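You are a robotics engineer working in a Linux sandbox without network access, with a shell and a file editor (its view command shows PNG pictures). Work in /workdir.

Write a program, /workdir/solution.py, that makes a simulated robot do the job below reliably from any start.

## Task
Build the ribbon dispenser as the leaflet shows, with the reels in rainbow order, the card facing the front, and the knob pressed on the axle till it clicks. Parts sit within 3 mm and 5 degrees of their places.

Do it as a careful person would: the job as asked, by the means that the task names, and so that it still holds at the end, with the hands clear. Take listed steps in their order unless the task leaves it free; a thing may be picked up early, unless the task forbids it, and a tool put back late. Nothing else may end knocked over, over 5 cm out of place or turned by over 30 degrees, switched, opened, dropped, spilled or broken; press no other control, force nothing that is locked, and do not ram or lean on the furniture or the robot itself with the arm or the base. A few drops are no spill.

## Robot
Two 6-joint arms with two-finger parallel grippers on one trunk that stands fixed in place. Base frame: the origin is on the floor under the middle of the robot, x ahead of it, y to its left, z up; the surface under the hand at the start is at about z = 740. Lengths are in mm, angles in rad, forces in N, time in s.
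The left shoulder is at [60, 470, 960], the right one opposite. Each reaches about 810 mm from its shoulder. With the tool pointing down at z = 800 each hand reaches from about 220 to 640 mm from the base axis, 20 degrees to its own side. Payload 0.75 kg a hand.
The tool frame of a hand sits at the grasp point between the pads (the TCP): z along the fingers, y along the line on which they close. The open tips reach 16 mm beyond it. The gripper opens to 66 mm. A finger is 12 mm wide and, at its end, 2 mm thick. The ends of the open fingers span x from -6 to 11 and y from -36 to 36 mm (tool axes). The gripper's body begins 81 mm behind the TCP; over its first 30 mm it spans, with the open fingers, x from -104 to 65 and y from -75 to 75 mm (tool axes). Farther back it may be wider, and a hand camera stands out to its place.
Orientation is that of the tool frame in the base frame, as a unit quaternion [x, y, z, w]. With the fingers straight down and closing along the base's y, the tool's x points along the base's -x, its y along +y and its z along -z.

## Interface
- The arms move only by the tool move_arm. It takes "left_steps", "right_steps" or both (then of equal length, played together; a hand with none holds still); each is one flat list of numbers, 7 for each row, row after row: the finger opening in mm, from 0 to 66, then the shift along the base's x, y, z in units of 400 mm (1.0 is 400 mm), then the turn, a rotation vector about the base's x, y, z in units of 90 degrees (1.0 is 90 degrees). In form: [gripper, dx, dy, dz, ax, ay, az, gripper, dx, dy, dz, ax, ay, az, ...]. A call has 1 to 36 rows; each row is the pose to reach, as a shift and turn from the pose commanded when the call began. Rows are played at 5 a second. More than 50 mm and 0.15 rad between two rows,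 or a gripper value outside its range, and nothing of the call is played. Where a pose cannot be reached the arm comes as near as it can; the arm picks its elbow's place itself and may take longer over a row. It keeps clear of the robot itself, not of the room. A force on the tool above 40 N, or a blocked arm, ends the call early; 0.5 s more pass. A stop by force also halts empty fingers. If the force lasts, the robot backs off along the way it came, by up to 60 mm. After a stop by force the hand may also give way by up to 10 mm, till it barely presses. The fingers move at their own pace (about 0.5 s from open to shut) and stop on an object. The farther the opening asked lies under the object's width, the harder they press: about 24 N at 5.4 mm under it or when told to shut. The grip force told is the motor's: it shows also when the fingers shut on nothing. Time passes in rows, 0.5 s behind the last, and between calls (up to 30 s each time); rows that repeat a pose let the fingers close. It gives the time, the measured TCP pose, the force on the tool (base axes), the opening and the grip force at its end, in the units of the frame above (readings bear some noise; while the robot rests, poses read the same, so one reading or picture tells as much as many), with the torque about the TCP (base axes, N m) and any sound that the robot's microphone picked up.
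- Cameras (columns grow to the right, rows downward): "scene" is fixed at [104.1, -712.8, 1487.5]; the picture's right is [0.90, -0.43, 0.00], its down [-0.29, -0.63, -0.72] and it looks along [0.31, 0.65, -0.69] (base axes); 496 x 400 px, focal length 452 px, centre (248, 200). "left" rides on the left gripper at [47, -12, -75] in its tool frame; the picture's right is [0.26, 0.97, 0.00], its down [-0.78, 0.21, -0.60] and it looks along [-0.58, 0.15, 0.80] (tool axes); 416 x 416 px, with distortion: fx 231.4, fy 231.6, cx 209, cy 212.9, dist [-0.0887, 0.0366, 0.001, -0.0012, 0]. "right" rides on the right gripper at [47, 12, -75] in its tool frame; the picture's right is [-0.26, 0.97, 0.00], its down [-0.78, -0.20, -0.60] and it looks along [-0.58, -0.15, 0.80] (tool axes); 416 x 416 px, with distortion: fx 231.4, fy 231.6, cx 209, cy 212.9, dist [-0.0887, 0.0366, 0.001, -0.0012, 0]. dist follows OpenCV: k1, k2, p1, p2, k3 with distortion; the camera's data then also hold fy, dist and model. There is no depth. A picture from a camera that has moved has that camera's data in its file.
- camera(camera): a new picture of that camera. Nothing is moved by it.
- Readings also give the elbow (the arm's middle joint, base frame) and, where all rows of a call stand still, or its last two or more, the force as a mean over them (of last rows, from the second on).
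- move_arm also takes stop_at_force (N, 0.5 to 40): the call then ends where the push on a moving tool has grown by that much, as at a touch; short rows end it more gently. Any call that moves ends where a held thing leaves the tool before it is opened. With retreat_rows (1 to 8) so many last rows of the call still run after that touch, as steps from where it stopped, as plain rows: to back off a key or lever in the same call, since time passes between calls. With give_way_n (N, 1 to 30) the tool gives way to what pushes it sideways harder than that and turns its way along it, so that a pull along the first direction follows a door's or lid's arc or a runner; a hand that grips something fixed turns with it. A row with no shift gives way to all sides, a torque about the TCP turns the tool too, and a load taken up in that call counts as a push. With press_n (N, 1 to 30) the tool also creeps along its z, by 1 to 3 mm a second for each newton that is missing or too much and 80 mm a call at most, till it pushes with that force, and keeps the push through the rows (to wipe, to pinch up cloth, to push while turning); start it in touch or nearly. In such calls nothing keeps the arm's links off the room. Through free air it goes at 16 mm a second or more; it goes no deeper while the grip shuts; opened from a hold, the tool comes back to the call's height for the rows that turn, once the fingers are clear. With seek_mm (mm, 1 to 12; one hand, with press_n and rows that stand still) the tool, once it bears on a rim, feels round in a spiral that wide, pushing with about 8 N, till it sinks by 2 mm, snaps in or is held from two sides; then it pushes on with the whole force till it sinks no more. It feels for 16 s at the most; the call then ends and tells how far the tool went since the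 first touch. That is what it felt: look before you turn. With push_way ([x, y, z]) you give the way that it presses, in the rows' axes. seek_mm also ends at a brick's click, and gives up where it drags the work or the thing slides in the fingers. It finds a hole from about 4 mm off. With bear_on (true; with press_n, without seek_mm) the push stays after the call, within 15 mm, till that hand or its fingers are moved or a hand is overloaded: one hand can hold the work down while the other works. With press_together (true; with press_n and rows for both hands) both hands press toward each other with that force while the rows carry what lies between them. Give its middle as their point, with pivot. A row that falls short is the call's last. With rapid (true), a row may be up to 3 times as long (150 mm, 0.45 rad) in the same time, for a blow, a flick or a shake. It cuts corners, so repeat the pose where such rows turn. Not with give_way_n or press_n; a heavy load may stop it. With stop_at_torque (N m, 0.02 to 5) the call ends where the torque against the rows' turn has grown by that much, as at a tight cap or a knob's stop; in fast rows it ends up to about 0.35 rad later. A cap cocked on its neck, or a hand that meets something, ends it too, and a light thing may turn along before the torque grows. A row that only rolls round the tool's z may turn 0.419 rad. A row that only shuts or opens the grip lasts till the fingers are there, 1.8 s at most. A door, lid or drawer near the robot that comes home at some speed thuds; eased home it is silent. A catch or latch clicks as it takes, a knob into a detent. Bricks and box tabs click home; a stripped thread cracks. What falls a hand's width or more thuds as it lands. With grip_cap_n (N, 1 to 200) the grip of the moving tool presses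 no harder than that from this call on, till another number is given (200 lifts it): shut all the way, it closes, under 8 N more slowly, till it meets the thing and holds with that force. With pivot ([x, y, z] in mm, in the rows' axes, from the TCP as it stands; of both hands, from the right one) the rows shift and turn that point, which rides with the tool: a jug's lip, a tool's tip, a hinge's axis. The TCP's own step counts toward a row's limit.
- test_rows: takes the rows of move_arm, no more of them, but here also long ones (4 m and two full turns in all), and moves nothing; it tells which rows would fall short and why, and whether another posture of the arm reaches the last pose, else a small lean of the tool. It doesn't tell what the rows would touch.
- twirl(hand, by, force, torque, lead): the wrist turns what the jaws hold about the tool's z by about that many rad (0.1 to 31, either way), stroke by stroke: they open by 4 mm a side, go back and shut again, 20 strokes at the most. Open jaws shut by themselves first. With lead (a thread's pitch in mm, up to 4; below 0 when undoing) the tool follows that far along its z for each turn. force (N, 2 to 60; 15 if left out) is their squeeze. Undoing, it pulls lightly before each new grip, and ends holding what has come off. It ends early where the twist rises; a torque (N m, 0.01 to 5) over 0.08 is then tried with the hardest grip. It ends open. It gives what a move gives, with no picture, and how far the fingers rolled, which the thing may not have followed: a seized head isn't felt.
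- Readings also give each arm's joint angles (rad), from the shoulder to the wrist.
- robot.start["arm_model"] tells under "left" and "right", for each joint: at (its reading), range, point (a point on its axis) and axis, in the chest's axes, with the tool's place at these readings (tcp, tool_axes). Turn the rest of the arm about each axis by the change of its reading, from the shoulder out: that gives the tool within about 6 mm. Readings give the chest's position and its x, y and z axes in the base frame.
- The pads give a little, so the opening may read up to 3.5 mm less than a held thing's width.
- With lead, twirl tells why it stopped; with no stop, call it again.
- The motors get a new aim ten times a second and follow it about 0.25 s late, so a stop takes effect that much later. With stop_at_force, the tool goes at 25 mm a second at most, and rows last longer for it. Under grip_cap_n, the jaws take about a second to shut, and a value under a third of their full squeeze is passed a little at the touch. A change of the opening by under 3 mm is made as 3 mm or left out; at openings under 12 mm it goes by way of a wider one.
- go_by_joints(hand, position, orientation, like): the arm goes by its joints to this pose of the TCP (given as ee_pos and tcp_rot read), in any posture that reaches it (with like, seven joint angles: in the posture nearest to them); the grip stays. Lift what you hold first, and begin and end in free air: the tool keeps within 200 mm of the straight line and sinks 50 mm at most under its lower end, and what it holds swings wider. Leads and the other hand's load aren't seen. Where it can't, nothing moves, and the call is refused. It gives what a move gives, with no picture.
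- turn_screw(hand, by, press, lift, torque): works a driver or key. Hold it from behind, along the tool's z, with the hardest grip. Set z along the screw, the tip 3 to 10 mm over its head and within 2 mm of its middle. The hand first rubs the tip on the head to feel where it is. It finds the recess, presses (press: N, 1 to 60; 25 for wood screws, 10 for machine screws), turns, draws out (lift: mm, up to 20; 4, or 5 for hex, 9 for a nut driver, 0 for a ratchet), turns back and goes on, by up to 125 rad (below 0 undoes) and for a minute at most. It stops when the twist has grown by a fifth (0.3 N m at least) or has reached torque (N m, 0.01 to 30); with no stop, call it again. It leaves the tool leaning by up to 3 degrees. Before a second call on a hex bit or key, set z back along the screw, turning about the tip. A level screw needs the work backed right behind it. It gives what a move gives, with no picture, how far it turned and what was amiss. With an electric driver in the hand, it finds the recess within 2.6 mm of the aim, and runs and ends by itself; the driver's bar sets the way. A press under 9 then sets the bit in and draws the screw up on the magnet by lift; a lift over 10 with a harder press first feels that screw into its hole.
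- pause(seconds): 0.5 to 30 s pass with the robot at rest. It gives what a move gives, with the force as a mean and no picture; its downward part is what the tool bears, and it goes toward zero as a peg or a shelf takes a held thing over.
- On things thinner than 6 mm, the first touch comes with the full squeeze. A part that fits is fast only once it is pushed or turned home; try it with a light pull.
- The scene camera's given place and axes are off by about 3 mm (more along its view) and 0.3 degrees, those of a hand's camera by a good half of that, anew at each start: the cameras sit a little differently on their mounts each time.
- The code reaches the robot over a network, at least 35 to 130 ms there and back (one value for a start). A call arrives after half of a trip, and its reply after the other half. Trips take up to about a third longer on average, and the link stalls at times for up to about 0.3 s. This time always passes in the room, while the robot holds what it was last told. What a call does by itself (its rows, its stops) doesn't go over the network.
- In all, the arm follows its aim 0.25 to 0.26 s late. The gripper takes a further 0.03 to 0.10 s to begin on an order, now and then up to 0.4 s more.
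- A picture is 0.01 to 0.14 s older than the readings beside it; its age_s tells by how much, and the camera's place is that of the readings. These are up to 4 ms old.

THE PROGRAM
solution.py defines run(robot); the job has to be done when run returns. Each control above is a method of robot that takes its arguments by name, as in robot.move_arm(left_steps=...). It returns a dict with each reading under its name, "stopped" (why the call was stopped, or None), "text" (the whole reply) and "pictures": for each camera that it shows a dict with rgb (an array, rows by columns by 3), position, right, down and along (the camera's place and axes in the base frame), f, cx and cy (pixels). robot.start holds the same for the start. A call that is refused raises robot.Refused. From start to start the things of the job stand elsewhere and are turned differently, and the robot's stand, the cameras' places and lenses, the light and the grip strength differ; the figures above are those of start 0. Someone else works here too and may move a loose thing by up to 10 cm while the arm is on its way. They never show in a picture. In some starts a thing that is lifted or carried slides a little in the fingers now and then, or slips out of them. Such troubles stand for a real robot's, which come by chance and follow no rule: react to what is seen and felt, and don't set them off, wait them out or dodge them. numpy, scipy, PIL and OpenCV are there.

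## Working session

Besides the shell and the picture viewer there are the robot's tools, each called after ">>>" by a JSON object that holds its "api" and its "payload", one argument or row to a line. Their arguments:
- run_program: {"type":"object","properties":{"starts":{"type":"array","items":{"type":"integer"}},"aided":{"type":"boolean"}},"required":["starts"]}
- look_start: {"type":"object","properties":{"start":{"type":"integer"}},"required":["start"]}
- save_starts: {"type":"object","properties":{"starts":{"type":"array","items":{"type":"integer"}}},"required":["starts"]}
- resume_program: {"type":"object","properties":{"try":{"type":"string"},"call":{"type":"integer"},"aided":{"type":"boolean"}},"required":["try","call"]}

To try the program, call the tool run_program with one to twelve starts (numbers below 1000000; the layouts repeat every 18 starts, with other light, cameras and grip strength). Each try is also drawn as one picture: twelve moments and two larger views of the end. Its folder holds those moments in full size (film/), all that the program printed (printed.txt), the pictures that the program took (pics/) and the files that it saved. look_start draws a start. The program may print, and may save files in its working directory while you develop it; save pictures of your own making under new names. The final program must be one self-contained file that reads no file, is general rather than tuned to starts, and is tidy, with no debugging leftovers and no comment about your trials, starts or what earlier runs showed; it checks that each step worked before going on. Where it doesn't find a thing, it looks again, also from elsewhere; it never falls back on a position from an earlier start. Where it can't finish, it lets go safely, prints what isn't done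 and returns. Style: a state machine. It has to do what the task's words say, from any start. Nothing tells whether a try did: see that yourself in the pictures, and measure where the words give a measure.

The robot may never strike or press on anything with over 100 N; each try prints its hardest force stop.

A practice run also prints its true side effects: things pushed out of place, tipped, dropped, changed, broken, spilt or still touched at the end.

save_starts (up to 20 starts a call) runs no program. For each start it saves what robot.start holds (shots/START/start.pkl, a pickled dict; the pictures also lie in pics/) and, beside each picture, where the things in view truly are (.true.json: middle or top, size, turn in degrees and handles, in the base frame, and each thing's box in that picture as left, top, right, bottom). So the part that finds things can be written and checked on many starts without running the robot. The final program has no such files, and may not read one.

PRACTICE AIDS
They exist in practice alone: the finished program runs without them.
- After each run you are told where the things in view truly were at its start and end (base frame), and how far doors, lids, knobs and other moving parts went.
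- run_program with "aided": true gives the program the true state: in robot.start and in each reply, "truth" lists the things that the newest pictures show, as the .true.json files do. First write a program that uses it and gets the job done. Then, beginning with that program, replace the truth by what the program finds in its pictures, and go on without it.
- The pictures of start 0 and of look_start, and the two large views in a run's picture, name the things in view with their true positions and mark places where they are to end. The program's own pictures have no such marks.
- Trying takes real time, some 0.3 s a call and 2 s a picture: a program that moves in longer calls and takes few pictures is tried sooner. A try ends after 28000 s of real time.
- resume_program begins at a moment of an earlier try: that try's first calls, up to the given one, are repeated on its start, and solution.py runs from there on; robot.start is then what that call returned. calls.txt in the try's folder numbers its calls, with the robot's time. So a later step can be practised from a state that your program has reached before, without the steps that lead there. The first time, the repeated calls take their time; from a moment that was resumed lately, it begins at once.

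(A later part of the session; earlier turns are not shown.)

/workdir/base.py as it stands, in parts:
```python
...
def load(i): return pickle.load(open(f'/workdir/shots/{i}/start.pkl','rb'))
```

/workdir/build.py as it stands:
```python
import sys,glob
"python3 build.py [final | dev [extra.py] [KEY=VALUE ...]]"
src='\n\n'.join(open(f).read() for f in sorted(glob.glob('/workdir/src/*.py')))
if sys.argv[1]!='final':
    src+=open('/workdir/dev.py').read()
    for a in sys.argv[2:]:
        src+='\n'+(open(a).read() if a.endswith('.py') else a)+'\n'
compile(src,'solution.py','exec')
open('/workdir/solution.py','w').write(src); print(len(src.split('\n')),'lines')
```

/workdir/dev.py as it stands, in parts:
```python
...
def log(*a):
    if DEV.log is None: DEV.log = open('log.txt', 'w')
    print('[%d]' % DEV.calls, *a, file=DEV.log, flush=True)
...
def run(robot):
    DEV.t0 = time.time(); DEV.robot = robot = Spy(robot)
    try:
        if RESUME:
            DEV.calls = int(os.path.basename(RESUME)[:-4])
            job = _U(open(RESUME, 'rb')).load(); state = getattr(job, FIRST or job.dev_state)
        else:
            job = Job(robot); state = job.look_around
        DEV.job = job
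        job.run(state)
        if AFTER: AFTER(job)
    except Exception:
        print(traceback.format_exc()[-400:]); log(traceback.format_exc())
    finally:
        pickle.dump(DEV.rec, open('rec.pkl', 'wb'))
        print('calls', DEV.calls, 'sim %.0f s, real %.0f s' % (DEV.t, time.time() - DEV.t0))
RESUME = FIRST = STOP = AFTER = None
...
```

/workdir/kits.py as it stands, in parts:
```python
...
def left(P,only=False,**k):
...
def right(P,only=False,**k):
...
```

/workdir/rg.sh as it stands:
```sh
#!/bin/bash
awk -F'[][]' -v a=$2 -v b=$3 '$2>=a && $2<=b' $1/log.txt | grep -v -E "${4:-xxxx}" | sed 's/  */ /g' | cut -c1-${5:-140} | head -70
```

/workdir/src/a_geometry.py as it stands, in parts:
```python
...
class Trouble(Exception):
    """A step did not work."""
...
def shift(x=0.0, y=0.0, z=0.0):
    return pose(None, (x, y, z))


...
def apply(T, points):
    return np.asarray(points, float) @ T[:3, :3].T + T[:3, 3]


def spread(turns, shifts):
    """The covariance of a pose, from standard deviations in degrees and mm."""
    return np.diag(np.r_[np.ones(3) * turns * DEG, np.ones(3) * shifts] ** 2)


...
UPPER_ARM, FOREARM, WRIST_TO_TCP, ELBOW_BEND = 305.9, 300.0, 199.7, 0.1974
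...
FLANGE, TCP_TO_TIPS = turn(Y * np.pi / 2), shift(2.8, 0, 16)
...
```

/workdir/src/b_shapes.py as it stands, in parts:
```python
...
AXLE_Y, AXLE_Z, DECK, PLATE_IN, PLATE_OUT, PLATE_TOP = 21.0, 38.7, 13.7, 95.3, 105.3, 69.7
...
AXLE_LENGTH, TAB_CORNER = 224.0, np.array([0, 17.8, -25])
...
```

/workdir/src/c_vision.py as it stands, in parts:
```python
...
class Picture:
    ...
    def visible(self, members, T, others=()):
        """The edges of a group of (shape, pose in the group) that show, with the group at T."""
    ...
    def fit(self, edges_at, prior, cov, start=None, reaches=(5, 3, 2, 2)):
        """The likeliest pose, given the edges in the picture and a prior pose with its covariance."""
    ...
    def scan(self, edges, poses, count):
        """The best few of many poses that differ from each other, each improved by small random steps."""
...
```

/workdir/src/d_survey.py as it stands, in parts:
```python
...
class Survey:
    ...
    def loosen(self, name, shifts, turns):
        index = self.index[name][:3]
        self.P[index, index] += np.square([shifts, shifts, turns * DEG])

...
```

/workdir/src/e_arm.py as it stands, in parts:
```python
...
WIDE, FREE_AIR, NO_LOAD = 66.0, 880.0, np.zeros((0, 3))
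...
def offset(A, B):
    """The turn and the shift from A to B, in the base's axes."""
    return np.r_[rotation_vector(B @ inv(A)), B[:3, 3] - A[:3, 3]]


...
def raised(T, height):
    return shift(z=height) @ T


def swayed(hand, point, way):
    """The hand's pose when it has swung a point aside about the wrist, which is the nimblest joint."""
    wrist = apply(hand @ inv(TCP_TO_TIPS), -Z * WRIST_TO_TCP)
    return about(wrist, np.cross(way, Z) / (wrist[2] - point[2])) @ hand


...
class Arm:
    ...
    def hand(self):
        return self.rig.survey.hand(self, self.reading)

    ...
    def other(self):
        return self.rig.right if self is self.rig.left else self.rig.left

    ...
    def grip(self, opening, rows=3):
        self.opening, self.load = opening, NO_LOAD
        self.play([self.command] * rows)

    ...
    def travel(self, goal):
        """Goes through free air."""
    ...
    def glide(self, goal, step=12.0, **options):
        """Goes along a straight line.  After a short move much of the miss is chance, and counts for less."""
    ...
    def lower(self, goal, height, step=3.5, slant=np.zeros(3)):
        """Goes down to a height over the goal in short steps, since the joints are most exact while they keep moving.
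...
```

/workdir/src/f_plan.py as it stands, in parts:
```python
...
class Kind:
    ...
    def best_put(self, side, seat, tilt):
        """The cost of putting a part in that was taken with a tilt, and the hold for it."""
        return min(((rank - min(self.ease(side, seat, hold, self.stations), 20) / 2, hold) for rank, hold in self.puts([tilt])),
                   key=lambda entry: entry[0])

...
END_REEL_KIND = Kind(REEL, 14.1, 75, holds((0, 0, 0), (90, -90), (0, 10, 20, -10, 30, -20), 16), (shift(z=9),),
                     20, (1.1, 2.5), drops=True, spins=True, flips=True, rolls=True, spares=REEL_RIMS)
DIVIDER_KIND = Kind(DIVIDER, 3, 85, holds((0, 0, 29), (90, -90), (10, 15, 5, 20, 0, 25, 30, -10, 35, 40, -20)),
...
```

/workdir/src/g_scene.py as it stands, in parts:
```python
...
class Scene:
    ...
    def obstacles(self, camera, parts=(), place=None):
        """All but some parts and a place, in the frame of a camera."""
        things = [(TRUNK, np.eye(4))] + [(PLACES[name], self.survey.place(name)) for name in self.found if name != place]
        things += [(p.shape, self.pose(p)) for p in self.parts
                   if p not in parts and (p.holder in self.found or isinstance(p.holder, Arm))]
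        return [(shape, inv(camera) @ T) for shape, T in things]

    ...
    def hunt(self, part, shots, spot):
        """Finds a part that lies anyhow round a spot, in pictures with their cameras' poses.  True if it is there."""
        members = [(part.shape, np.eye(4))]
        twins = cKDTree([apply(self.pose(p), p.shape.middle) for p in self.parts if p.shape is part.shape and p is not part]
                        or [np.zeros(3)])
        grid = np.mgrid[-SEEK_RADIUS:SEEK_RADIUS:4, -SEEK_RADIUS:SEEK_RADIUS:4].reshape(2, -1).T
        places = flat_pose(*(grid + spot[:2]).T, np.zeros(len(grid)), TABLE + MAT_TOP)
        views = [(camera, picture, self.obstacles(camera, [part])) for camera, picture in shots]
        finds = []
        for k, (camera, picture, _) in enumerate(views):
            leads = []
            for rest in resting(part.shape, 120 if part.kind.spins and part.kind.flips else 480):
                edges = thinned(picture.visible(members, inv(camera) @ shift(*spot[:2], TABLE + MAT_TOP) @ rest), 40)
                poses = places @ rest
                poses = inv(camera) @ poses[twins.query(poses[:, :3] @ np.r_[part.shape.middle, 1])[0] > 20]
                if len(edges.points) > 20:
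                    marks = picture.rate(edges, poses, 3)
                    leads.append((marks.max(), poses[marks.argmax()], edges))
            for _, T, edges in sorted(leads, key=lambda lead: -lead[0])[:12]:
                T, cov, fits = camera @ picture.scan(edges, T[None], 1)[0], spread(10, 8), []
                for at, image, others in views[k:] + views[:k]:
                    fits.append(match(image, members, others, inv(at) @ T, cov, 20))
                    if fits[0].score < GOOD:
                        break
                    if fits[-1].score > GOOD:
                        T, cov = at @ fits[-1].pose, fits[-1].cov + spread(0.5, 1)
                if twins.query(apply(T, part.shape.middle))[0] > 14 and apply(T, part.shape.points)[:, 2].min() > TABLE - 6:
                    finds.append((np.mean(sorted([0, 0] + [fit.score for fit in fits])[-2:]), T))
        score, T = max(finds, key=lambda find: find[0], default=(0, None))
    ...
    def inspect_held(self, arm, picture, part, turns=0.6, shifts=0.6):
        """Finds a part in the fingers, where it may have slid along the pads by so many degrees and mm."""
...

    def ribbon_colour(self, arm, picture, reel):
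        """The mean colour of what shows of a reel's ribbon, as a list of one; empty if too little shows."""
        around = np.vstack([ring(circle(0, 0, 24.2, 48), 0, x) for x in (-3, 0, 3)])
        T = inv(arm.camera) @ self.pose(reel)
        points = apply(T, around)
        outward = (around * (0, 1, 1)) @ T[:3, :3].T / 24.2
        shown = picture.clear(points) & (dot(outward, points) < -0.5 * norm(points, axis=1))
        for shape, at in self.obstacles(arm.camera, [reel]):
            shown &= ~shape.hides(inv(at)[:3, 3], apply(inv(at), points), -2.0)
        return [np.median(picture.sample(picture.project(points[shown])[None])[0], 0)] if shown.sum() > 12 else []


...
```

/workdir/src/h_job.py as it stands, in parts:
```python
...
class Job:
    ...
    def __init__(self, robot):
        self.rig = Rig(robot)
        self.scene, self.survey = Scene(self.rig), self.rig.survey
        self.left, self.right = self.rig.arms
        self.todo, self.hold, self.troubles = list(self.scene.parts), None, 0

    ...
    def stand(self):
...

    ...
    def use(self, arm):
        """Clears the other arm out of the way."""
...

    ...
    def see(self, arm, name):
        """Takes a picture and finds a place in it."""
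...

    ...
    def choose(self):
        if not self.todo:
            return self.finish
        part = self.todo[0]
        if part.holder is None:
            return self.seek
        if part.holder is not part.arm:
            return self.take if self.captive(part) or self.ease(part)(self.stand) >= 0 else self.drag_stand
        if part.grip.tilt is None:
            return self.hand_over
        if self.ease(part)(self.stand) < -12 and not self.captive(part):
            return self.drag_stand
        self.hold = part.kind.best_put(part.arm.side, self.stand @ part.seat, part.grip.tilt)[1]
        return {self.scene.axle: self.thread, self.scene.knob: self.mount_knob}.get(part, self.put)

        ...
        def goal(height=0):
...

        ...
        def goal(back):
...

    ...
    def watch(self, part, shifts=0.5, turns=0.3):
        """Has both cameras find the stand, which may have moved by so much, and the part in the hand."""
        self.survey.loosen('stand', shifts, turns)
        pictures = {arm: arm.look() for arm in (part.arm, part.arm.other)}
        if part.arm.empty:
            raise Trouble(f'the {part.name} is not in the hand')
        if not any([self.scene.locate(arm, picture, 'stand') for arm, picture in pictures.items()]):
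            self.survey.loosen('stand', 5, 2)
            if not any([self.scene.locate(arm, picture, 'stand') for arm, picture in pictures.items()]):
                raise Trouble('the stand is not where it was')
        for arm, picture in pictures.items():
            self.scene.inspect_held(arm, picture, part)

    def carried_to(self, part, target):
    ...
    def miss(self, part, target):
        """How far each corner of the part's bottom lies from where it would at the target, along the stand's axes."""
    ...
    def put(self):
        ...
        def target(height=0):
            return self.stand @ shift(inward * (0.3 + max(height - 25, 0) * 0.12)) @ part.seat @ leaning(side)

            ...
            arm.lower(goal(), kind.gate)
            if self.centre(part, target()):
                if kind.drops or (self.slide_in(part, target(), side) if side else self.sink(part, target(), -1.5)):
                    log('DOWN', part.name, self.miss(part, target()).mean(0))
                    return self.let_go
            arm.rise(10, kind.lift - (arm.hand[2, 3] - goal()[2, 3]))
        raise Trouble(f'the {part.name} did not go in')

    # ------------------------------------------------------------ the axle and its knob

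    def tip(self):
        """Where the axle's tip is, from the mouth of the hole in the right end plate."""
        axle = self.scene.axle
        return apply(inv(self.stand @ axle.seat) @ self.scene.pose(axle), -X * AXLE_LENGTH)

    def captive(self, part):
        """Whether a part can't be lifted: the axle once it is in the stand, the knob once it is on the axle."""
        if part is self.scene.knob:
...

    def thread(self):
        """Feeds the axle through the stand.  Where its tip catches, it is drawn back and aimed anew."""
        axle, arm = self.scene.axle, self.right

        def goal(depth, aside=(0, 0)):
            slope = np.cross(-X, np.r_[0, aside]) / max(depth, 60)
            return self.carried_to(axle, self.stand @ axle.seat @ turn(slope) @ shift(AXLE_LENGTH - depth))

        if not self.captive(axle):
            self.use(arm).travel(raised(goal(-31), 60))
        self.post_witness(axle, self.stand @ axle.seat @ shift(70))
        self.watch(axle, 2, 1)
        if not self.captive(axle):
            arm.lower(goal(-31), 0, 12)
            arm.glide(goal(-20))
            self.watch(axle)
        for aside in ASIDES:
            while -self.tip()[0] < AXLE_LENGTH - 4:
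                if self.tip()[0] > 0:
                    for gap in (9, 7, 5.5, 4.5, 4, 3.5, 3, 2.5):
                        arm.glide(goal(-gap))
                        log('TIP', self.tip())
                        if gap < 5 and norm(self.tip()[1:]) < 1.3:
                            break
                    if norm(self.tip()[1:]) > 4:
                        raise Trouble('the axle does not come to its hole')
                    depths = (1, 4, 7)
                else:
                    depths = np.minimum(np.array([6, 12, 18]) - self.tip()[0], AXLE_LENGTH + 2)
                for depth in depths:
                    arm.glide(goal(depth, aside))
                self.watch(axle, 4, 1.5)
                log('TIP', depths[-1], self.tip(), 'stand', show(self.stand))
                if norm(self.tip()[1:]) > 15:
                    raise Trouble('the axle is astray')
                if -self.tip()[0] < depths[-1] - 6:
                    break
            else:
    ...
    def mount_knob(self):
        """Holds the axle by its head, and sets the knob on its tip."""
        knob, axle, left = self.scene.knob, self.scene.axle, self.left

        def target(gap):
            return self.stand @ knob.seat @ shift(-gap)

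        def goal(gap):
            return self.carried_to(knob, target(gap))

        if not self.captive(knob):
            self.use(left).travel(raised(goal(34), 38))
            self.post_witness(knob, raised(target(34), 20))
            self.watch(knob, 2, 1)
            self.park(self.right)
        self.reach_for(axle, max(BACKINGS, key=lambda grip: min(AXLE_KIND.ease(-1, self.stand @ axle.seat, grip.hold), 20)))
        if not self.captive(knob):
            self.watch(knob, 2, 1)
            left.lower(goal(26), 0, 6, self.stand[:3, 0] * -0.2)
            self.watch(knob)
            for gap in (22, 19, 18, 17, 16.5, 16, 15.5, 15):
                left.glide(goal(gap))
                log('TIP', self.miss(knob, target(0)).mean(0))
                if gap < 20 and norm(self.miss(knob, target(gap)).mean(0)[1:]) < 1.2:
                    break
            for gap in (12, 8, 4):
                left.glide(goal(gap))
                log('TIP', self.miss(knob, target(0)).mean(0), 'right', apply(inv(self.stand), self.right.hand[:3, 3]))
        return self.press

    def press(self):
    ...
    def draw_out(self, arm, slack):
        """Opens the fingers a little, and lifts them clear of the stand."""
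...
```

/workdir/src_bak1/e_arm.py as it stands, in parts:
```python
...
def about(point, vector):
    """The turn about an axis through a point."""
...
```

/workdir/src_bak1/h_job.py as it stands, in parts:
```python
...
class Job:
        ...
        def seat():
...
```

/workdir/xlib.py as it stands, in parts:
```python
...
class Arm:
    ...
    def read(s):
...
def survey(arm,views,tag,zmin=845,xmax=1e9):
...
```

```bash
cd /workdir; sed -n 95,192p src/c_vision.py; ./rg.sh runs/037_start34 490 520 'fit STAND' 130 | tail -22
```

```text
            trust = weight * np.clip(strength - 0.5, 0, 1) * 4 / (1 + weight.sum() / 30)
            away, d = difference(prior, T), np.zeros(6)
            for width in reach * np.array([1, 0.6, 0.4, 0.3]):
                weighted = J.T * trust / (1 + ((offset - J @ d) / width) ** 2) ** 2
                d = np.linalg.solve(weighted @ J + stiffness, weighted @ offset - stiffness @ away)
            T = T @ motion(d)
        found = (np.abs(offset - J @ d) < 1) & (strength > 1)
        return Fit(T, inv(weighted @ J + stiffness), weight @ found / weight.sum(), weight.sum())

    def field(self, blur):
        """Edge directions as doubled angles, smeared by blur pixels."""
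        if blur not in self.fields:
            smooth = cv2.GaussianBlur(self.image, (0, 0), 0.8)
            gx, gy = cv2.Sobel(smooth, -1, 1, 0) / 8, cv2.Sobel(smooth, -1, 0, 1) / 8
            doubled = np.dstack([(gx * gx - gy * gy).sum(2), (2 * gx * gy).sum(2)])
            doubled /= (norm(doubled, axis=2) + (0.04 * norm(smooth, axis=2) + 4) ** 2)[..., None]
            doubled[self.blocked] = 0
            doubled[[0, 1, 2, 3, -1]] = doubled[:, [0, -1]] = 0
            self.fields[blur] = cv2.GaussianBlur(doubled, (0, 0), blur)
        return self.fields[blur]

    def rate(self, edges, poses, blur):
        """How well the picture's edges run along the given ones, for each of many poses."""
        field, marks = self.field(blur), []
        points, along = edges.points.astype(np.float32), edges.along.astype(np.float32)
        for some in np.array_split(poses.astype(np.float32), len(poses) // 2000 + 1):
            rotation = some[:, :3, :3].transpose(0, 2, 1)
            at, way = points @ rotation + some[:, None, :3, 3], along @ rotation
            pixels = self.project(at).astype(np.float32)
            seen = cv2.remap(field, pixels[..., 0], pixels[..., 1], cv2.INTER_LINEAR)
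            u, v = (way[..., k] * at[..., 2] - way[..., 2] * at[..., k] for k in (0, 1))
            marks.append(((seen[..., 0] * (v * v - u * u) - seen[..., 1] * 2 * u * v) / (u * u + v * v + 1e-6)).mean(1))
        return np.concatenate(marks)

    def scan(self, edges, poses, count):
        """The best few of many poses that differ from each other, each improved by small random steps."""
        marks = self.rate(edges, poses, 3)
        order = np.argsort(-marks)[:600]
        places = self.project(np.stack([apply(T, edges.points[::8]) for T in poses[order]]))
        chosen = []
        for k in range(len(order)):
            if len(chosen) < 3 * count and all(norm(places[k] - places[j], axis=1).mean() > 7 for j in chosen):
                chosen.append(k)
        best, middle = poses[order[chosen]], shift(*edges.points.mean(0))
        size = norm(edges.points - middle[:3, 3], axis=1).mean()
        for blur in (3, 2, 1.2):
            step = blur * np.median(best[:, 2, 3]) / self.focal[0] * 0.7
            moves = middle @ scattered(np.eye(4), spread(min(step / size / DEG, 6), step), 150) @ inv(middle)
            tried = best[:, None] @ moves
            marks = self.rate(edges, tried.reshape(-1, 4, 4), blur).reshape(len(best), -1)
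            best = tried[np.arange(len(best)), marks.argmax(1)]
        return best[np.argsort(-marks.max(1))[:count]]


RANDOM = np.random.default_rng(0)


def scattered(T, cov, count):
    """T itself and random poses around it."""
    d = RANDOM.standard_normal((count, 6)) @ np.linalg.cholesky(cov).T
    d[0] = 0
    moves = np.tile(np.eye(4), (count, 1, 1))
    moves[:, :3, :3], moves[:, :3, 3] = Rotation.from_rotvec(d[:, :3]).as_matrix(), d[:, 3:]
    return T @ moves


def resting(shape, count):
    """Random poses in which a shape lies over the origin: on any side but a far end, every other one leaning."""
    sides = [turn(np.pi / 2 * axis) for axis in (0 * X, Y, X, -Y, 2 * X, -X)]
    sides = [T for T in sides if np.abs(T[2, :3]) @ (shape.high - shape.low) < 100]
    for k in range(count):
        lean = RANDOM.standard_normal(3) * (k % 2) * min(0.4, 600 / shape.radius ** 2)
        T = turn(Z * RANDOM.uniform(0, 2 * np.pi)) @ turn(lean) @ sides[k // 2 % len(sides)]
        yield shift(*-apply(T, shape.middle)[:2], -apply(T, shape.points)[:, 2].min()) @ T


def thinned(edges, count):
    """A few of the edge points, spread evenly."""
    distance, chosen = np.full(len(edges.points), np.inf), [0]
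    while len(chosen) < min(count, len(edges.points)):
        distance = np.minimum(distance, norm(edges.points - edges.points[chosen[-1]], axis=1))
        chosen.append(distance.argmax())
    return Edges(edges.points[chosen], edges.along[chosen])


def top_edges(members):
    """The edges of a group that show from anywhere above it."""
    points, along = [], []
    for shape, place in members:
        up = place[2, :3]
        top = (np.maximum(shape.face1 @ up, shape.face2 @ up) > 0.7) & ~shape.smooth
        top |= shape.smooth & ((shape.face1 @ up) * (shape.face2 @ up) <= 0) & (np.abs(shape.along @ up) < 0.3)
        top &= np.abs((shape.face1 - shape.face2) @ up) + ~shape.smooth > 1e-3
        points.append(apply(place, shape.points[top]))
        along.append(shape.along[top] @ place[:3, :3].T)
    return Edges(np.vstack(points), np.vstack(along))


[500] glide left by [ 1.4 0.8 -3.3] err [-2. 1.2 -3.3] r[0.4 0.4 0.1] lead [ 3. -0.6 8.3] F [-8.8 6.6 1.4] w 13.3
[501] glide left by [ 2. -1.2 0. ] err [-2. 1.4 -1.7] r[ 0.2 0.6 -0. ] lead [ 3.9 -1.3 8.2] F [-5.6 4.6 2.3] w 13.3
[502] glide left by [ 2. -1.4 -1.6] err [-0.7 0.9 -2. ] r[0.2 0.4 0. ] lead [ 3.3 -1.4 9.2] F [-2.3 1.4 3.2] w 13.3
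[502] GATE pink reel [-0.9 1. 17.9]
[502] DOWN pink reel [-0.9 1. 17.9]
[502] ===== let_go pink reel t=631 real 310
[503] grip left 19.3 -> 19.4 0.1 hand moved [-0.3 0.1 -0.8] r[ 0.2 -0.1 -0.1]
[504] glide left by [ 0. 0. 10.] err [ -1.5 2.7 -11.1] r[0.8 0.6 0. ] lead [ 6.1 -5. 33.3] F [-2.6 2.7 -3.8] w 19.4
[505] glide left by [ 1.5 -2.7 23.1] err [ -1.9 1.8 -10. ] r[ 0.5 0.7 -0.1] lead [ 6.6 -5.1 39. ] F [-2.3 1.4 -5.5] w 19.4
[506] glide left by [ 0. 0. 50.] err [-0.3 0.3 -0.3] r[-0.1 -0.1 0.1] lead [ 4.4 -3.3 38.6] F [-1.7 0.5 -5.8] w 65.9
[506] ===== confirm pink reel t=637 real 313
[508] SEATED pink reel right [[62 88]]
[509] travel right [ 260. -400. 990.] margin 86 err [ 2.4 1.2 -5.1] r[-0.5 0.7 0.2]
[511] travel left [342.9 86.8 921.8] margin 14 err [ 1.1 1.2 -18. ] r[1.9 0.9 0.1]
[513] SEATED pink reel left [[50 92]]
[514] travel left [384.9 59.8 972.2] margin 118 err [-3.5 2.8 -8.5] r[ 1. 0.6 -0.2]
[516] SEATED pink reel left [[37 89]]
[517] travel left [410.7 43.2 990.2] margin 49 err [-3.5 2.2 -8.9] r[ 0.6 0.7 -0. ]
[519] SEATED pink reel left [[35 86]]
[519] TROUBLE the pink reel does not sit right
[519] ===== recover pink reel t=654 real 320
[520] travel left [260. 400. 990.] margin 86 err [ 1. -1.3 -4. ] r[ 0.6 0.6 -0.4]
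```

```bash
cd /workdir; for d in runs/035_start* runs/037_start*; do echo -n "${d##*/}: "; grep -B12 -m1 "===== press" $d/log.txt | grep TIP | tail -4 | sed 's/  */ /g; s/\[ /[/g; s/^\[[0-9]*\] TIP //; s/ right.*//' | tr '\n' ' '; grep -B1 -m1 "TIP eased" $d/log.txt | head -1| sed 's/  */ /g; s/\[ /[/g; s/^\[[0-9]*\] TIP //; s/ right.*//'; echo; done | grep -v '^$' | cut -c1-130
```

```text
035_start23: [-18.2 1.1 0.4] [-11.3 0. -0.2] [-8. 0.4 -0.1] [-4. -0.2 -0.2] 23 [-1. 1.2 -2. ]
035_start24: 
035_start25: [-19.1 -0.3 -0.2] [-11.5 0.5 0.6] [-7.4 0.2 0.6] [-5.5 0.3 -0.1] 25 [0.7 0.7 -1.5]
035_start26: [-18.8 -0.1 0.3] [-12.9 0.1 -0.3] [-8.5 -0.8 -0.9] [-2.6 -0.6 0.1] 26 [0.6 0.4 -1.5]
035_start27: [-19.5 0.5 0.4] [-11.7 1.1 0.4] [-10.1 0.9 0.1] [-8.2 1. -1. ] 34 [0. 3.4 -1.9]
035_start28: [-19.4 0.8 0.2] [-13.5 0.4 -1.1] [-8.3 0.7 0.1] [-6.5 1.3 -0.6] 25 [0.2 2.5 -0.5]
035_start29: [-19. 0.1 -0.3] [-12.1 -0.3 -0. ] [-8.2 0.1 0.2] [-4.2 0.1 0.2] 24 [-2.1 1.1 -0.4]
035_start30: [-19.6 -0.5 -1.1] [-11.3 -1. -0.6] [-8.9 0.3 0.1] [-4.5 -0.5 0.2] 26 [-1.3 1.4 -0.5]
037_start31: [-18.3 -0.1 -0.4] [-12.3 -0.8 -1.2] [-7.7 -0.1 -0.6] [-4.8 0.8 -0.9] 25 [-1.2 2. -1.4]
037_start32: [-17. 1. -0.5] [-12.3 -0.3 -0.1] [-8.4 -0.3 -0.4] [-4.2 0.4 0. ] 26 [1.1 0.4 -1.4]
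037_start33: [-18.3 -0.5 -0.5] [-11.6 0.2 0.7] [-7.7 1.1 0.1] [-4.1 0. -0.7] 28 [-0.5 4. -1.6]
037_start34: 
037_start35: [-19. -0.9 -0.3] [-12.8 -1.1 0.2] [-10.3 1.2 -0.9] [-3.1 0.5 0.5] 26 [-1.6 3.8 -0.6]
037_start36: [-14. -1.7 -3.7] [-13.5 -1.7 -3.6] [-13.8 -0.5 -3.4] [-13.7 -0.1 -3.4] 34 [1.5 0.7 -4.3]
037_start37: [-19.2 0.4 -0.5] [-12.5 1.1 0.3] [-8.5 0.4 0.2] [-3.3 0.8 0.4] 27 [-3. 3.3 -1.1]
037_start38: [-19.1 -0. -0.4] [-12.3 1. -0.2] [-8. 0.4 -0.5] [-4.2 0. -0.1] 26 [1.7 1.2 -1.9]
037_start39: [-17.3 0.4 0.4] [-12.1 -0.5 0.1] [-7.8 -0.7 -0.3] [-3.9 0.5 -0.4] 27 [-2.6 4. -0.9]
037_start40: [-17. 0.9 0.4] [-11.8 0.5 0. ] [-8.8 -0.2 -0.3] [-3. 0.4 -0.1] 23 [1.3 2.1 -0.9]
037_start41: [-19.6 -0.3 0.2] [-12.1 -0.4 -0.7] [-8.2 0.5 0. ] [-4.4 0. -0.5] 25 [1.1 1.7 -0.4]
037_start42: [-14.9 0.4 -2. ] [-14.1 -1.2 -2.5] [-14.1 -0.8 -2.4] [-3.9 -1.1 1.1] 26 [-3.1 1.9 0.4]
```

```bash
cd /workdir; cp -r src src_bak4; cat > /tmp/p.py <<'E'
def rep(f,a,b):
    s=open(f).read(); assert s.count(a)==1,(f,a,s.count(a)); open(f,'w').write(s.replace(a,b))
E
cat > /tmp/e1.py <<'E'
exec(open('/tmp/p.py').read())
A,G,H,F='src/e_arm.py','src/g_scene.py','src/h_job.py','src/f_plan.py'
rep(A,'''def swayed(hand, point, way):
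    """The hand's pose when it has swung a point aside about the wrist, which is the nimblest joint."""
    wrist = apply(hand @ inv(TCP_TO_TIPS), -Z * WRIST_TO_TCP)
    return about(wrist, np.cross(way, Z) / (wrist[2] - point[2])) @ hand
''','''def swayed(hand, point, way, line=Z):
    """The hand's pose when it has swung a point across a line about the wrist, which is the nimblest joint."""
    wrist = apply(hand @ inv(TCP_TO_TIPS), -Z * WRIST_TO_TCP)
    return about(wrist, np.cross(way, line) / ((wrist - point) @ line)) @ hand
''')
rep(F,"20, (1.1, 2.5), drops=True","20, (0.7, 2.5), drops=True")
rep(G,'''        members = [(part.shape, np.eye(4))]
        twins =''','''        members = [(part.shape, np.eye(4))]
        ends = [np.eye(4), about(part.shape.middle, Z * np.pi)][:2 - part.kind.flips]
        twins =''')
rep(G,'''            for _, T, edges in sorted(leads, key=lambda lead: -lead[0])[:12]:
                T, cov, fits = camera @ picture.scan(edges, T[None], 1)[0], spread(10, 8), []
                for at''','''            leads = [camera @ picture.scan(edges, T[None], 1)[0] for _, T, edges in sorted(leads, key=lambda lead: -lead[0])[:12]]
            for T in [lead @ end for lead in leads for end in ends]:
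                cov, fits = spread(10, 8), []
                for at''')
rep(G,'''    def ribbon_colour(''','''    def follow(self, part, near, far):
        """Finds a part in the fingers in pictures from that hand and from the other.  The far one must not spoil the near fit."""
        arm, members = part.arm, [(part.shape, np.eye(4))]
        others = self.obstacles(arm.camera, [part])

        def score():
            return near.fit(lambda T: near.visible(members, T, others), inv(arm.mount) @ part.at, spread(0.5, 0.5), None, (2, 2)).score

        if not self.inspect_held(arm, near, part):
            self.inspect_held(arm, near, part, 8, 5)
        at, cov, before = part.at, part.cov, score()
        if self.inspect_held(arm.other, far, part) and score() < before - 0.15:
            log('REJECT', before, score())
            part.at, part.cov = at, cov

    def ribbon_colour(''')
rep(H,'''        for arm, picture in pictures.items():
            self.scene.inspect_held(arm, picture, part)
''','''        self.scene.follow(part, *pictures.values())
''')
rep(H,"(0.3 + max(height - 25, 0) * 0.12)","(0.1 + max(height - 22, 0) * 0.12)")
rep(H,'''    def thread(self):''','''    def dock(self, part, end, mouth):
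        """Brings an end of a part along the axle's line and a little past a mouth.  False if it does not come to the mouth.

        The shoulder sticks in short moves, so it is the wrist that keeps the end on the line.
        """
        arm, along = part.arm, self.stand[:3, 0] * part.arm.side

        def ahead(hand):
            way = apply(self.stand, mouth) - apply(hand @ part.at, end)
            return way @ along, way - along * (way @ along)

        for gap in (9, 7, 5.5, 4.5, 3.5, 3, 2.5, 2.5, 2.5, -1.5, -5):
            distance, aside = ahead(arm.hand)
            log('DOCK', gap, '%.1f' % distance, aside @ self.stand[:3, :3])
            if gap < 0 < distance and norm(aside) > 2.5:
                return False
            if gap < 0 or distance > 4.5 or norm(aside) > 1:
                T = swayed(arm.hand, apply(arm.hand @ part.at, end), aside, along)
                arm.glide(shift(*along * (ahead(T)[0] - gap)) @ T)
        return True

    def thread(self):''')
rep(H,'''            self.use(arm).travel(raised(goal(-31), 60))
''','''            self.berth = self.stand
            self.use(arm).travel(raised(goal(-31), 60))
''')
rep(H,'''                if self.tip()[0] > 0:
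                    for gap in (9, 7, 5.5, 4.5, 4, 3.5, 3, 2.5):
                        arm.glide(goal(-gap))
                        log('TIP', self.tip())
                        if gap < 5 and norm(self.tip()[1:]) < 1.3:
                            break
                    if norm(self.tip()[1:]) > 4:
                        raise Trouble('the axle does not come to its hole')
                    depths = (1, 4, 7)
                else:
                    depths = np.minimum(np.array([6, 12, 18]) - self.tip()[0], AXLE_LENGTH + 2)
''','''                if norm(offset(self.berth, self.stand)[3:]) > 80:
                    raise Trouble('the axle pushes the stand along')
                if self.tip()[0] < 0:
                    depths = np.minimum(np.array([6, 12, 18]) - self.tip()[0], AXLE_LENGTH + 2)
                elif self.dock(axle, -X * AXLE_LENGTH, axle.seat[:3, 3]):
                    depths = [9]
                else:
                    raise Trouble('the axle does not come to its hole')
''')
rep(H,"self.todo, self.hold, self.troubles = list(self.scene.parts), None, 0","self.todo, self.hold, self.berth, self.troubles = list(self.scene.parts), None, None, 0")
rep(H,'''            for gap in (22, 19, 18, 17, 16.5, 16, 15.5, 15):
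                left.glide(goal(gap))
                log('TIP', self.miss(knob, target(0)).mean(0))
                if gap < 20 and norm(self.miss(knob, target(gap)).mean(0)[1:]) < 1.2:
                    break
            for gap in (12, 8, 4):
                left.glide(goal(gap))
                log('TIP', self.miss(knob, target(0)).mean(0), 'right', apply(inv(self.stand), self.right.hand[:3, 3]))
        return self.press
''','''            if self.dock(knob, np.zeros(3), apply(axle.seat, -X * AXLE_LENGTH)):
                for gap in (6, 4):
                    left.glide(goal(gap))
                    log('TIP', self.miss(knob, target(0)).mean(0), 'right', apply(inv(self.stand), self.right.hand[:3, 3]))
            if not self.captive(knob):
                raise Trouble('the knob does not go on the axle')
        return self.press
''')
rep(H,'''            return self.seek
        if part.holder is not part.arm:''','''            return self.seek
        if part.holder == 'stand' and part.kind.drops:
            return self.square
        if part.holder is not part.arm:''')
rep(H,'''    # ------------------------------------------------------------ the axle and its knob
''','''    def square(self):
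        """Squeezes an end reel that has stuck above its seat flat against the end plate, so that it drops in."""
        part = self.todo[0]
        arm, width = self.use(part.arm), part.kind.width + PLATE_OUT - PLATE_IN
        pair = shift(np.sign(part.seat[0, 3]) * (PLATE_OUT - width / 2), AXLE_Y, AXLE_Z + 10.5)
        hold = part.kind.best_put(arm.side, self.stand @ pair, 0)[1]
        arm.opening = WIDE
        arm.travel(raised(self.stand @ pair @ hold, 70))
        for height in (42, 24):
            self.survey.loosen('stand', 2, 1)
            self.see(arm, 'stand')
            arm.glide(raised(self.stand @ pair @ hold, height))
        arm.opening = width + 22
        arm.lower(self.stand @ pair @ hold, 0, 5)
        arm.grip(0, 4)
        part.at = part.seat
        self.draw_out(arm, 14)
        return self.confirm

    # ------------------------------------------------------------ the axle and its knob
''')
E
python3 /tmp/e1.py; python3 build.py dev "STOP=lambda j,s: len(j.todo)<11 or j.troubles>2" "RESUME='/workdir/runs/037_start34/ck/538.pkl'" "FIRST='choose'"; grep "=====" runs/037_start36/log.txt | tail -14 | head -5;  grep "=====" runs/037_start41/log.txt | grep axle | head -5; grep "=====" runs/037_start31/log.txt | grep axle | head -5
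```

```text
2148 lines
[1229] ===== choose knob t=1442 real 800
[1229] ===== seek knob t=1442 real 800
[1238] ===== pick_up knob t=1459 real 818
[1256] ===== choose knob t=1492 real 827
[1256] ===== mount_knob knob t=1492 real 827
[932] ===== choose axle t=1192 real 614
[932] ===== take axle t=1192 real 614
[953] ===== choose axle t=1221 real 625
[953] ===== thread axle t=1221 real 625
[979] ===== recover axle t=1250 real 642
[884] ===== choose axle t=1076 real 545
[884] ===== drag_stand axle t=1076 real 545
[919] ===== choose axle t=1118 real 587
[919] ===== take axle t=1118 real 587
[938] ===== choose axle t=1141 real 597
```

>>> {"api": "resume_program", "payload": {
  "try": "037_start34",
  "call": 538
}}

```text
start 34: the program ran to its end; ended at 785 s after 81 calls; force stops 0; side effects: none; picture: runs/038_start34/film.png
truly, at the start (base frame, mm): ribbon stand middle [444.0, 34.0, 776.0], turned -56.0 degrees; ribbon reel middle [526.0, 345.0, 772.0], turned 180.0 degrees; ribbon reel middle [431.0, 285.0, 772.0], turned 180.0 degrees; ribbon reel middle [526.0, 225.0, 772.0], turned 180.0 degrees; ribbon reel middle [431.0, 405.0, 772.0], turned 180.0 degrees; ribbon reel middle [431.0, 225.0, 772.0], turned 180.0 degrees; ribbon reel middle [526.0, 285.0, 772.0], turned 180.0 degrees; ribbon reel middle [431.0, 345.0, 772.0], turned 180.0 degrees; ribbon reel middle [526.0, 405.0, 772.0], turned 180.0 degrees; plywood divider middle [541.0, -151.0, 782.0], turned -4.0 degrees; plywood divider middle [538.0, -189.0, 782.0], turned -4.0 degrees; plywood divider middle [535.0, -227.0, 782.0], turned -4.0 degrees; plywood divider middle [533.0, -265.0, 782.0], turned -4.0 degrees; plywood divider middle [530.0, -303.0, 782.0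], turned -4.0 degrees; plywood divider middle [527.0, -341.0, 782.0], turned -4.0 degrees; plywood divider middle [525.0, -379.0, 782.0], turned -4.0 degrees
truly, at the end (base frame, mm): ribbon stand middle [406.0, -20.0, 776.0], turned 1.0 degrees; ribbon reel middle [318.0, 0.0, 780.0], turned -89.0 degrees; ribbon reel middle [344.0, 1.0, 780.0], turned -89.0 degrees; ribbon reel middle [368.0, 1.0, 781.0], turned -89.0 degrees; ribbon reel middle [393.0, 1.0, 781.0], turned 91.0 degrees; ribbon reel middle [418.0, 1.0, 781.0], turned -89.0 degrees; ribbon reel middle [443.0, 1.0, 781.0], turned -89.0 degrees; ribbon reel middle [468.0, 3.0, 781.0], turned -88.0 degrees; ribbon reel middle [493.0, 2.0, 781.0], turned -89.0 degrees; plywood divider middle [331.0, 0.0, 790.0], turned 91.0 degrees; plywood divider middle [534.0, -193.0, 782.0], turned -4.0 degrees; plywood divider middle [532.0, -230.0, 782.0], turned -4.0 degrees; plywood divider middle [529.0, -268.0, 782.0], turned -4.0 degrees; plywood divider middle [527.0, -306.0, 782.0], turned -4.0 degrees; plywood divider middle [524.0, -344.0, 782.0], turned -4.0 degrees; plywood divider middle [522.0, -382.0, 782.0], turned -4.0 degrees
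calls 619 sim 785 s, real 57 s
```

```bash
cd /workdir; grep "=====" runs/037_start36/log.txt | grep -m1 mount_knob; cat >> dev.py <<'E'
E
python3 - <<'E'
s=open('/workdir/dev.py').read()
s=s.replace("""        if RESUME:
""","""        if isinstance(RESUME, list):
            globals()['RESUME'] = min(RESUME, key=lambda p: abs([r for r in pickle.load(open(p.split('/ck/')[0] + '/rec.pkl', 'rb')) if r[0] == int(os.path.basename(p)[:-4])][0][3]['t'] - robot.start['t']))
        if RESUME:
""")
open('/workdir/dev.py','w').write(s)
E
python3 build.py dev "STOP=lambda j,s: len(j.todo)<3 or j.troubles>2" "RESUME=['/workdir/runs/037_start41/ck/953.pkl','/workdir/runs/037_start31/ck/938.pkl']"
```

```text
[1088] ===== mount_knob knob t=1251 real 689
2148 lines
```

>>> {"api": "resume_program", "payload": {
  "try": "037_start41",
  "call": 953
}}

```text
start 41: the program ran to its end; ended at 1221 s after 0 calls; force stops 0; side effects: rb axle is still touched; picture: runs/039_start41/film.png
truly, at the start (base frame, mm): ribbon stand middle [513.0, 80.0, 776.0], turned 3.0 degrees; ribbon reel middle [583.0, 410.0, 772.0], turned 178.0 degrees; ribbon reel middle [486.0, 354.0, 772.0], turned 178.0 degrees; ribbon reel middle [579.0, 290.0, 772.0], turned 178.0 degrees; ribbon reel middle [491.0, 474.0, 772.0], turned 178.0 degrees; ribbon reel middle [484.0, 294.0, 772.0], turned 178.0 degrees; ribbon reel middle [581.0, 350.0, 772.0], turned 178.0 degrees; ribbon reel middle [488.0, 414.0, 772.0], turned 178.0 degrees; ribbon reel middle [586.0, 470.0, 772.0], turned 178.0 degrees; plywood divider middle [565.0, -130.0, 782.0], turned 2.0 degrees; plywood divider middle [566.0, -168.0, 782.0], turned 2.0 degrees; plywood divider middle [568.0, -206.0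, 782.0], turned 2.0 degrees; plywood divider middle [569.0, -244.0, 782.0], turned 2.0 degrees; plywood divider middle [570.0, -281.0, 782.0], turned 2.0 degrees; plywood divider middle [571.0, -319.0, 782.0], turned 2.0 degrees; plywood divider middle [573.0, -357.0, 782.0], turned 2.0 degrees
truly, at the end (base frame, mm): ribbon stand middle [444.0, 34.0, 776.0], turned -74.0 degrees; ribbon reel middle [441.0, 124.0, 780.0], turned -164.0 degrees; ribbon reel middle [446.0, 99.0, 781.0], turned 16.0 degrees; ribbon reel middle [453.0, 75.0, 781.0], turned 16.0 degrees; ribbon reel middle [461.0, 51.0, 781.0], turned 16.0 degrees; ribbon reel middle [469.0, 28.0, 780.0], turned -163.0 degrees; ribbon reel middle [475.0, 3.0, 781.0], turned -163.0 degrees; ribbon reel middle [482.0, -21.0, 781.0], turned -164.0 degrees; ribbon reel middle [489.0, -45.0, 781.0], turned -164.0 degrees; plywood divider middle [444.0, 112.0, 790.0], turned 15.0 degrees; plywood divider middle [451.0, 88.0, 790.0], turned 15.0 degrees; plywood divider middle [458.0, 64.0, 790.0], turned 16.0 degrees; plywood divider middle [465.0, 40.0, 790.0], turned 16.0 degrees; plywood divider middle [471.0, 15.0, 790.0], turned 16.0 degrees; plywood divider middle [479.0, -8.0, 790.0], turned 17.0 degrees; plywood divider middle [486.0, -32.0, 790.0], turned 16.0 degrees
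<lambda>
    globals()['RESUME'] = min(RESUME, key=lambda p: abs([r for r in pickle.load(open(p.split('/ck/')[0] + '/rec.pkl', 'rb')) if r[0] == int(os.path.basename(p)[:-4])][0][3]['t'] - robot.start['t']))
                                                        ~~~~~~~~~~~~~~~~~~~~~~~~~~~~~~~~~~~~~~~~~~~~~~~~~~~~~~~~~~~~~~~~~~~~~~~~~~~~~~~~~~~~~~~~~~~~~~~~~~~~~~~~~~~~~~~~~~~~^^^^^
KeyError: 't'

calls 0 sim 0 s, real 0 s
```

>>> {"api": "resume_program", "payload": {
  "try": "037_start31",
  "call": 938
}}

```text
start 31: the program ran to its end; ended at 1141 s after 0 calls; force stops 0; side effects: rb axle is still touched; picture: runs/040_start31/film.png
truly, at the start (base frame, mm): ribbon stand middle [385.0, -105.0, 776.0], turned 38.0 degrees; ribbon reel middle [470.0, 207.0, 772.0], turned 179.0 degrees; ribbon reel middle [374.0, 148.0, 772.0], turned 179.0 degrees; ribbon reel middle [469.0, 87.0, 772.0], turned 179.0 degrees; ribbon reel middle [376.0, 268.0, 772.0], turned 179.0 degrees; ribbon reel middle [374.0, 88.0, 772.0], turned 179.0 degrees; ribbon reel middle [469.0, 147.0, 772.0], turned 179.0 degrees; ribbon reel middle [375.0, 208.0, 772.0], turned 179.0 degrees; ribbon reel middle [471.0, 267.0, 772.0], turned 179.0 degrees; plywood divider middle [464.0, -343.0, 782.0], turned 0.0 degrees; plywood divider middle [464.0, -381.0, 782.0], turned 0.0 degrees; plywood divider middle [464.0, -419.0, 782.0], turned 0.0 degrees; plywood divider middle [463.0, -457.0, 782.0], turned 0.0 degrees; plywood divider middle [463.0, -495.0, 782.0], turned 0.0 degrees; plywood divider middle [463.0, -533.0, 782.0], turned 0.0 degrees; plywood divider middle [463.0, -571.0, 782.0], turned 0.0 degrees
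truly, at the end (base frame, mm): ribbon stand middle [363.0, -120.0, 776.0], turned -58.0 degrees; ribbon reel middle [334.0, -35.0, 780.0], turned -149.0 degrees; ribbon reel middle [349.0, -56.0, 780.0], turned -148.0 degrees; ribbon reel middle [362.0, -76.0, 781.0], turned -148.0 degrees; ribbon reel middle [375.0, -98.0, 780.0], turned -148.0 degrees; ribbon reel middle [388.0, -119.0, 781.0], turned -148.0 degrees; ribbon reel middle [401.0, -141.0, 781.0], turned -148.0 degrees; ribbon reel middle [413.0, -163.0, 781.0], turned -148.0 degrees; ribbon reel middle [426.0, -185.0, 780.0], turned -148.0 degrees; plywood divider middle [341.0, -45.0, 790.0], turned 32.0 degrees; plywood divider middle [354.0, -67.0, 790.0], turned 32.0 degrees; plywood divider middle [368.0, -88.0, 790.0], turned 32.0 degrees; plywood divider middle [381.0, -109.0, 790.0], turned 32.0 degrees; plywood divider middle [394.0, -130.0, 790.0], turned 32.0 degrees; plywood divider middle [408.0, -152.0, 790.0], turned 32.0 degrees; plywood divider middle [421.0, -173.0, 790.0], turned 32.0 degrees
<lambda>
    globals()['RESUME'] = min(RESUME, key=lambda p: abs([r for r in pickle.load(open(p.split('/ck/')[0] + '/rec.pkl', 'rb')) if r[0] == int(os.path.basename(p)[:-4])][0][3]['t'] - robot.start['t']))
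                                                        ~~~~~~~~~~~~~~~~~~~~~~~~~~~~~~~~~~~~~~~~~~~~~~~~~~~~~~~~~~~~~~~~~~~~~~~~~~~~~~~~~~~~~~~~~~~~~~~~~~~~~~~~~~~~~~~~~~~~^^^^^
KeyError: 't'

calls 0 sim 0 s, real 0 s
```

```bash
cd /workdir; python3 - <<'E'
import re
s=open('/workdir/dev.py').read()
a=s.index("            globals()['RESUME'] = min("); b=s.index("\n",a)
s=s[:a]+"""            globals()['RESUME'] = min(RESUME, key=lambda p: abs([float(l.split('t=')[1].split()[0]) for l in open(p.split('/ck/')[0] + '/log.txt') if l.startswith('[%s] =====' % os.path.basename(p)[:-4])][0] - robot.start.get('t', 0)))"""+s[b:]
open('/workdir/dev.py','w').write(s)
E
python3 build.py dev "STOP=lambda j,s: len(j.todo)<3 or j.troubles>2" "RESUME='/workdir/runs/037_start41/ck/953.pkl'"
```

```text
2148 lines
```

>>> {"api": "resume_program", "payload": {
  "try": "037_start41",
  "call": 953
}}

```text
start 41: the program ran to its end; ended at 1435 s after 193 calls; force stops 0; side effects: none; picture: runs/041_start41/film.png
truly, at the start (base frame, mm): ribbon stand middle [513.0, 80.0, 776.0], turned 3.0 degrees; ribbon reel middle [583.0, 410.0, 772.0], turned 178.0 degrees; ribbon reel middle [486.0, 354.0, 772.0], turned 178.0 degrees; ribbon reel middle [579.0, 290.0, 772.0], turned 178.0 degrees; ribbon reel middle [491.0, 474.0, 772.0], turned 178.0 degrees; ribbon reel middle [484.0, 294.0, 772.0], turned 178.0 degrees; ribbon reel middle [581.0, 350.0, 772.0], turned 178.0 degrees; ribbon reel middle [488.0, 414.0, 772.0], turned 178.0 degrees; ribbon reel middle [586.0, 470.0, 772.0], turned 178.0 degrees; plywood divider middle [565.0, -130.0, 782.0], turned 2.0 degrees; plywood divider middle [566.0, -168.0, 782.0], turned 2.0 degrees; plywood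 divider middle [568.0, -206.0, 782.0], turned 2.0 degrees; plywood divider middle [569.0, -244.0, 782.0], turned 2.0 degrees; plywood divider middle [570.0, -281.0, 782.0], turned 2.0 degrees; plywood divider middle [571.0, -319.0, 782.0], turned 2.0 degrees; plywood divider middle [573.0, -357.0, 782.0], turned 2.0 degrees
truly, at the end (base frame, mm): ribbon stand middle [447.0, 34.0, 776.0], turned -74.0 degrees; ribbon reel middle [444.0, 124.0, 780.0], turned -163.0 degrees; ribbon reel middle [449.0, 99.0, 781.0], turned 17.0 degrees; ribbon reel middle [456.0, 75.0, 781.0], turned 16.0 degrees; ribbon reel middle [464.0, 51.0, 781.0], turned 17.0 degrees; ribbon reel middle [472.0, 28.0, 780.0], turned -163.0 degrees; ribbon reel middle [478.0, 4.0, 781.0], turned -163.0 degrees; ribbon reel middle [485.0, -21.0, 781.0], turned -163.0 degrees; ribbon reel middle [493.0, -45.0, 781.0], turned -163.0 degrees; plywood divider middle [447.0, 112.0, 790.0], turned 16.0 degrees; plywood divider middle [454.0, 88.0, 790.0], turned 16.0 degrees; plywood divider middle [461.0, 64.0, 790.0], turned 16.0 degrees; plywood divider middle [468.0, 40.0, 790.0], turned 16.0 degrees; plywood divider middle [475.0, 15.0, 790.0], turned 16.0 degrees; plywood divider middle [482.0, -8.0, 790.0], turned 17.0 degrees; plywood divider middle [489.0, -32.0, 790.0], turned 17.0 degrees
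calls 1146 sim 1434 s, real 192 s
```

```bash
cd /workdir; d=$(ls -d runs/*start41 | tail -1); grep -E "DOCK|REJECT|TROUBLE|TIP .* stand|TIP \[|=====" $d/log.txt | sed 's/  */ /g; s/\.[0-9]\{5,\}//; s/ stand.*//' | cut -c1-70 | tr '\n' ';' | cut -c1-2200; python3 build.py dev "STOP=lambda j,s: len(j.todo)<3 or j.troubles>2" "RESUME='/workdir/runs/037_start36/ck/1088.pkl'"
```

```text
[953] ===== thread axle t=0 real 0;[968] DOCK 9 21.7 [0. 0.3 1.5];[969] DOCK 7 10.3 [0. 1.7 3. ];[970] DOCK 5.5 7.0 [ 0. -1.1 0.6];[971] DOCK 4.5 5.9 [ 0. -0. 0.8];[972] DOCK 3.5 4.6 [-0. 0. 1.];[973] DOCK 3 4.2 [-0. 0.2 1.2];[974] DOCK 2.5 3.0 [0. 1.1 2.5];[975] DOCK 2.5 1.1 [ 0. -0.1 -0.7];[975] DOCK 2.5 1.1 [ 0. -0.1 -0.7];[975] DOCK -1.5 1.1 [ 0. -0.1 -0.7];[976] DOCK -5 -1.1 [-0. -0.4 -0.8];[981] TIP 9 [-9. -0.3 -0.2];[987] TIP 26 [-26.9 -0.5 1.6];[993] TIP 44 [-44. -0.3 0.5];[999] TIP 62 [-61.4 -0.7 1. ];[1005] TIP 79 [-80.1 -0.5 1.8];[1011] TIP 98 [-97.8 0.2 1.7];[1017] TIP 115 [-115.8 -0.6 1.2];[1023] TIP 133 [-134.5 -0.8 1. ];[1029] TIP 152 [-151.9 -0.4 -0. ];[1035] TIP 169 [-171.2 1.2 -0.3];[1041] TIP 189 [-189.4 -0.6 -0.3];[1047] TIP 207 [-203.1 1.1 0.9];[1053] REJECT 0 0.6378690181423973;[1053] TIP 221 [-220.5 0.8 -0.8];[1053] ===== let_go axle t=1309 real 95;[1057] ===== confirm axle t=1316 real 98;[1059] ===== choose knob t=1317 real 99;[1059] ===== take knob t=1317 real 99;[1080] ===== choose knob t=1347 real 111;[1080] ===== mount_knob knob t=1347 real 111;[1115] DOCK 9 13.2 [-0. 0.2 0.5];[1116] DOCK 7 9.7 [-0. 0.2 -0. ];[1117] DOCK 5.5 7.6 [ 0. -0.1 0.1];[1118] DOCK 4.5 5.7 [-0. 0.1 0.4];[1119] DOCK 3.5 4.1 [ 0. 0.4 -0.2];[1119] DOCK 3 4.1 [ 0. 0.4 -0.2];[1119] DOCK 2.5 4.1 [ 0. 0.4 -0.2];[1119] DOCK 2.5 4.1 [ 0. 0.4 -0.2];[1119] DOCK 2.5 4.1 [ 0. 0.4 -0.2];[1119] DOCK -1.5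 4.1 [ 0. 0.4 -0.2];[1120] DOCK -5 -1.4 [0. 0.2 0.1];[1122] TIP [-6.8 0.3 -1. ] right [120.1 21.7 34.7];[1123] TIP [-6.5 0.5 -1. ] right [120.3 21.9 34.7];[1123] ===== press knob t=1399 real 160;[1135] ===== let_go knob t=1416 real 184;[1139] ===== confirm knob t=1423 real 187;[1146] ===== choose guide bar t=1434 real 192;
2148 lines
```

>>> {"api": "resume_program", "payload": {
  "try": "037_start36",
  "call": 1088
}}

```text
start 36: the program ran to its end; ended at 1340 s after 67 calls; force stops 0; side effects: none; picture: runs/042_start36/film.png
truly, at the start (base frame, mm): ribbon stand middle [409.0, -47.0, 776.0], turned 149.0 degrees; ribbon reel middle [515.0, 331.0, 772.0], turned 179.0 degrees; ribbon reel middle [419.0, 272.0, 772.0], turned 179.0 degrees; ribbon reel middle [514.0, 211.0, 772.0], turned 179.0 degrees; ribbon reel middle [420.0, 392.0, 772.0], turned 179.0 degrees; ribbon reel middle [419.0, 212.0, 772.0], turned 179.0 degrees; ribbon reel middle [514.0, 271.0, 772.0], turned 179.0 degrees; ribbon reel middle [420.0, 332.0, 772.0], turned 179.0 degrees; ribbon reel middle [515.0, 391.0, 772.0], turned 179.0 degrees; plywood divider middle [525.0, -212.0, 782.0], turned 2.0 degrees; plywood divider middle [526.0, -250.0, 782.0], turned 2.0 degrees; plywood divider middle [528.0, -288.0, 782.0], turned 2.0 degrees; plywood divider middle [529.0, -326.0, 782.0], turned 2.0 degrees; plywood divider middle [530.0, -364.0, 782.0], turned 2.0 degrees; plywood divider middle [532.0, -402.0, 782.0], turned 2.0 degrees; plywood divider middle [533.0, -440.0, 782.0], turned 2.0 degrees
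truly, at the end (base frame, mm): ribbon stand middle [452.0, 25.0, 776.0], turned -107.0 degrees; ribbon reel middle [500.0, 103.0, 780.0], turned -17.0 degrees; ribbon reel middle [491.0, 78.0, 781.0], turned -18.0 degrees; ribbon reel middle [485.0, 55.0, 781.0], turned -17.0 degrees; ribbon reel middle [477.0, 31.0, 780.0], turned 163.0 degrees; ribbon reel middle [469.0, 6.0, 781.0], turned 163.0 degrees; ribbon reel middle [462.0, -17.0, 781.0], turned 163.0 degrees; ribbon reel middle [455.0, -41.0, 780.0], turned 163.0 degrees; ribbon reel middle [447.0, -65.0, 780.0], turned 163.0 degrees; plywood divider middle [495.0, 91.0, 790.0], turned 162.0 degrees; plywood divider middle [488.0, 67.0, 790.0], turned 162.0 degrees; plywood divider middle [480.0, 43.0, 790.0], turned 162.0 degrees; plywood divider middle [472.0, 19.0, 790.0], turned 163.0 degrees; plywood divider middle [465.0, -5.0, 790.0], turned 162.0 degrees; plywood divider middle [457.0, -29.0, 790.0], turned 163.0 degrees; plywood divider middle [450.0, -53.0, 790.0], turned 162.0 degrees
calls 1155 sim 1340 s, real 71 s
```

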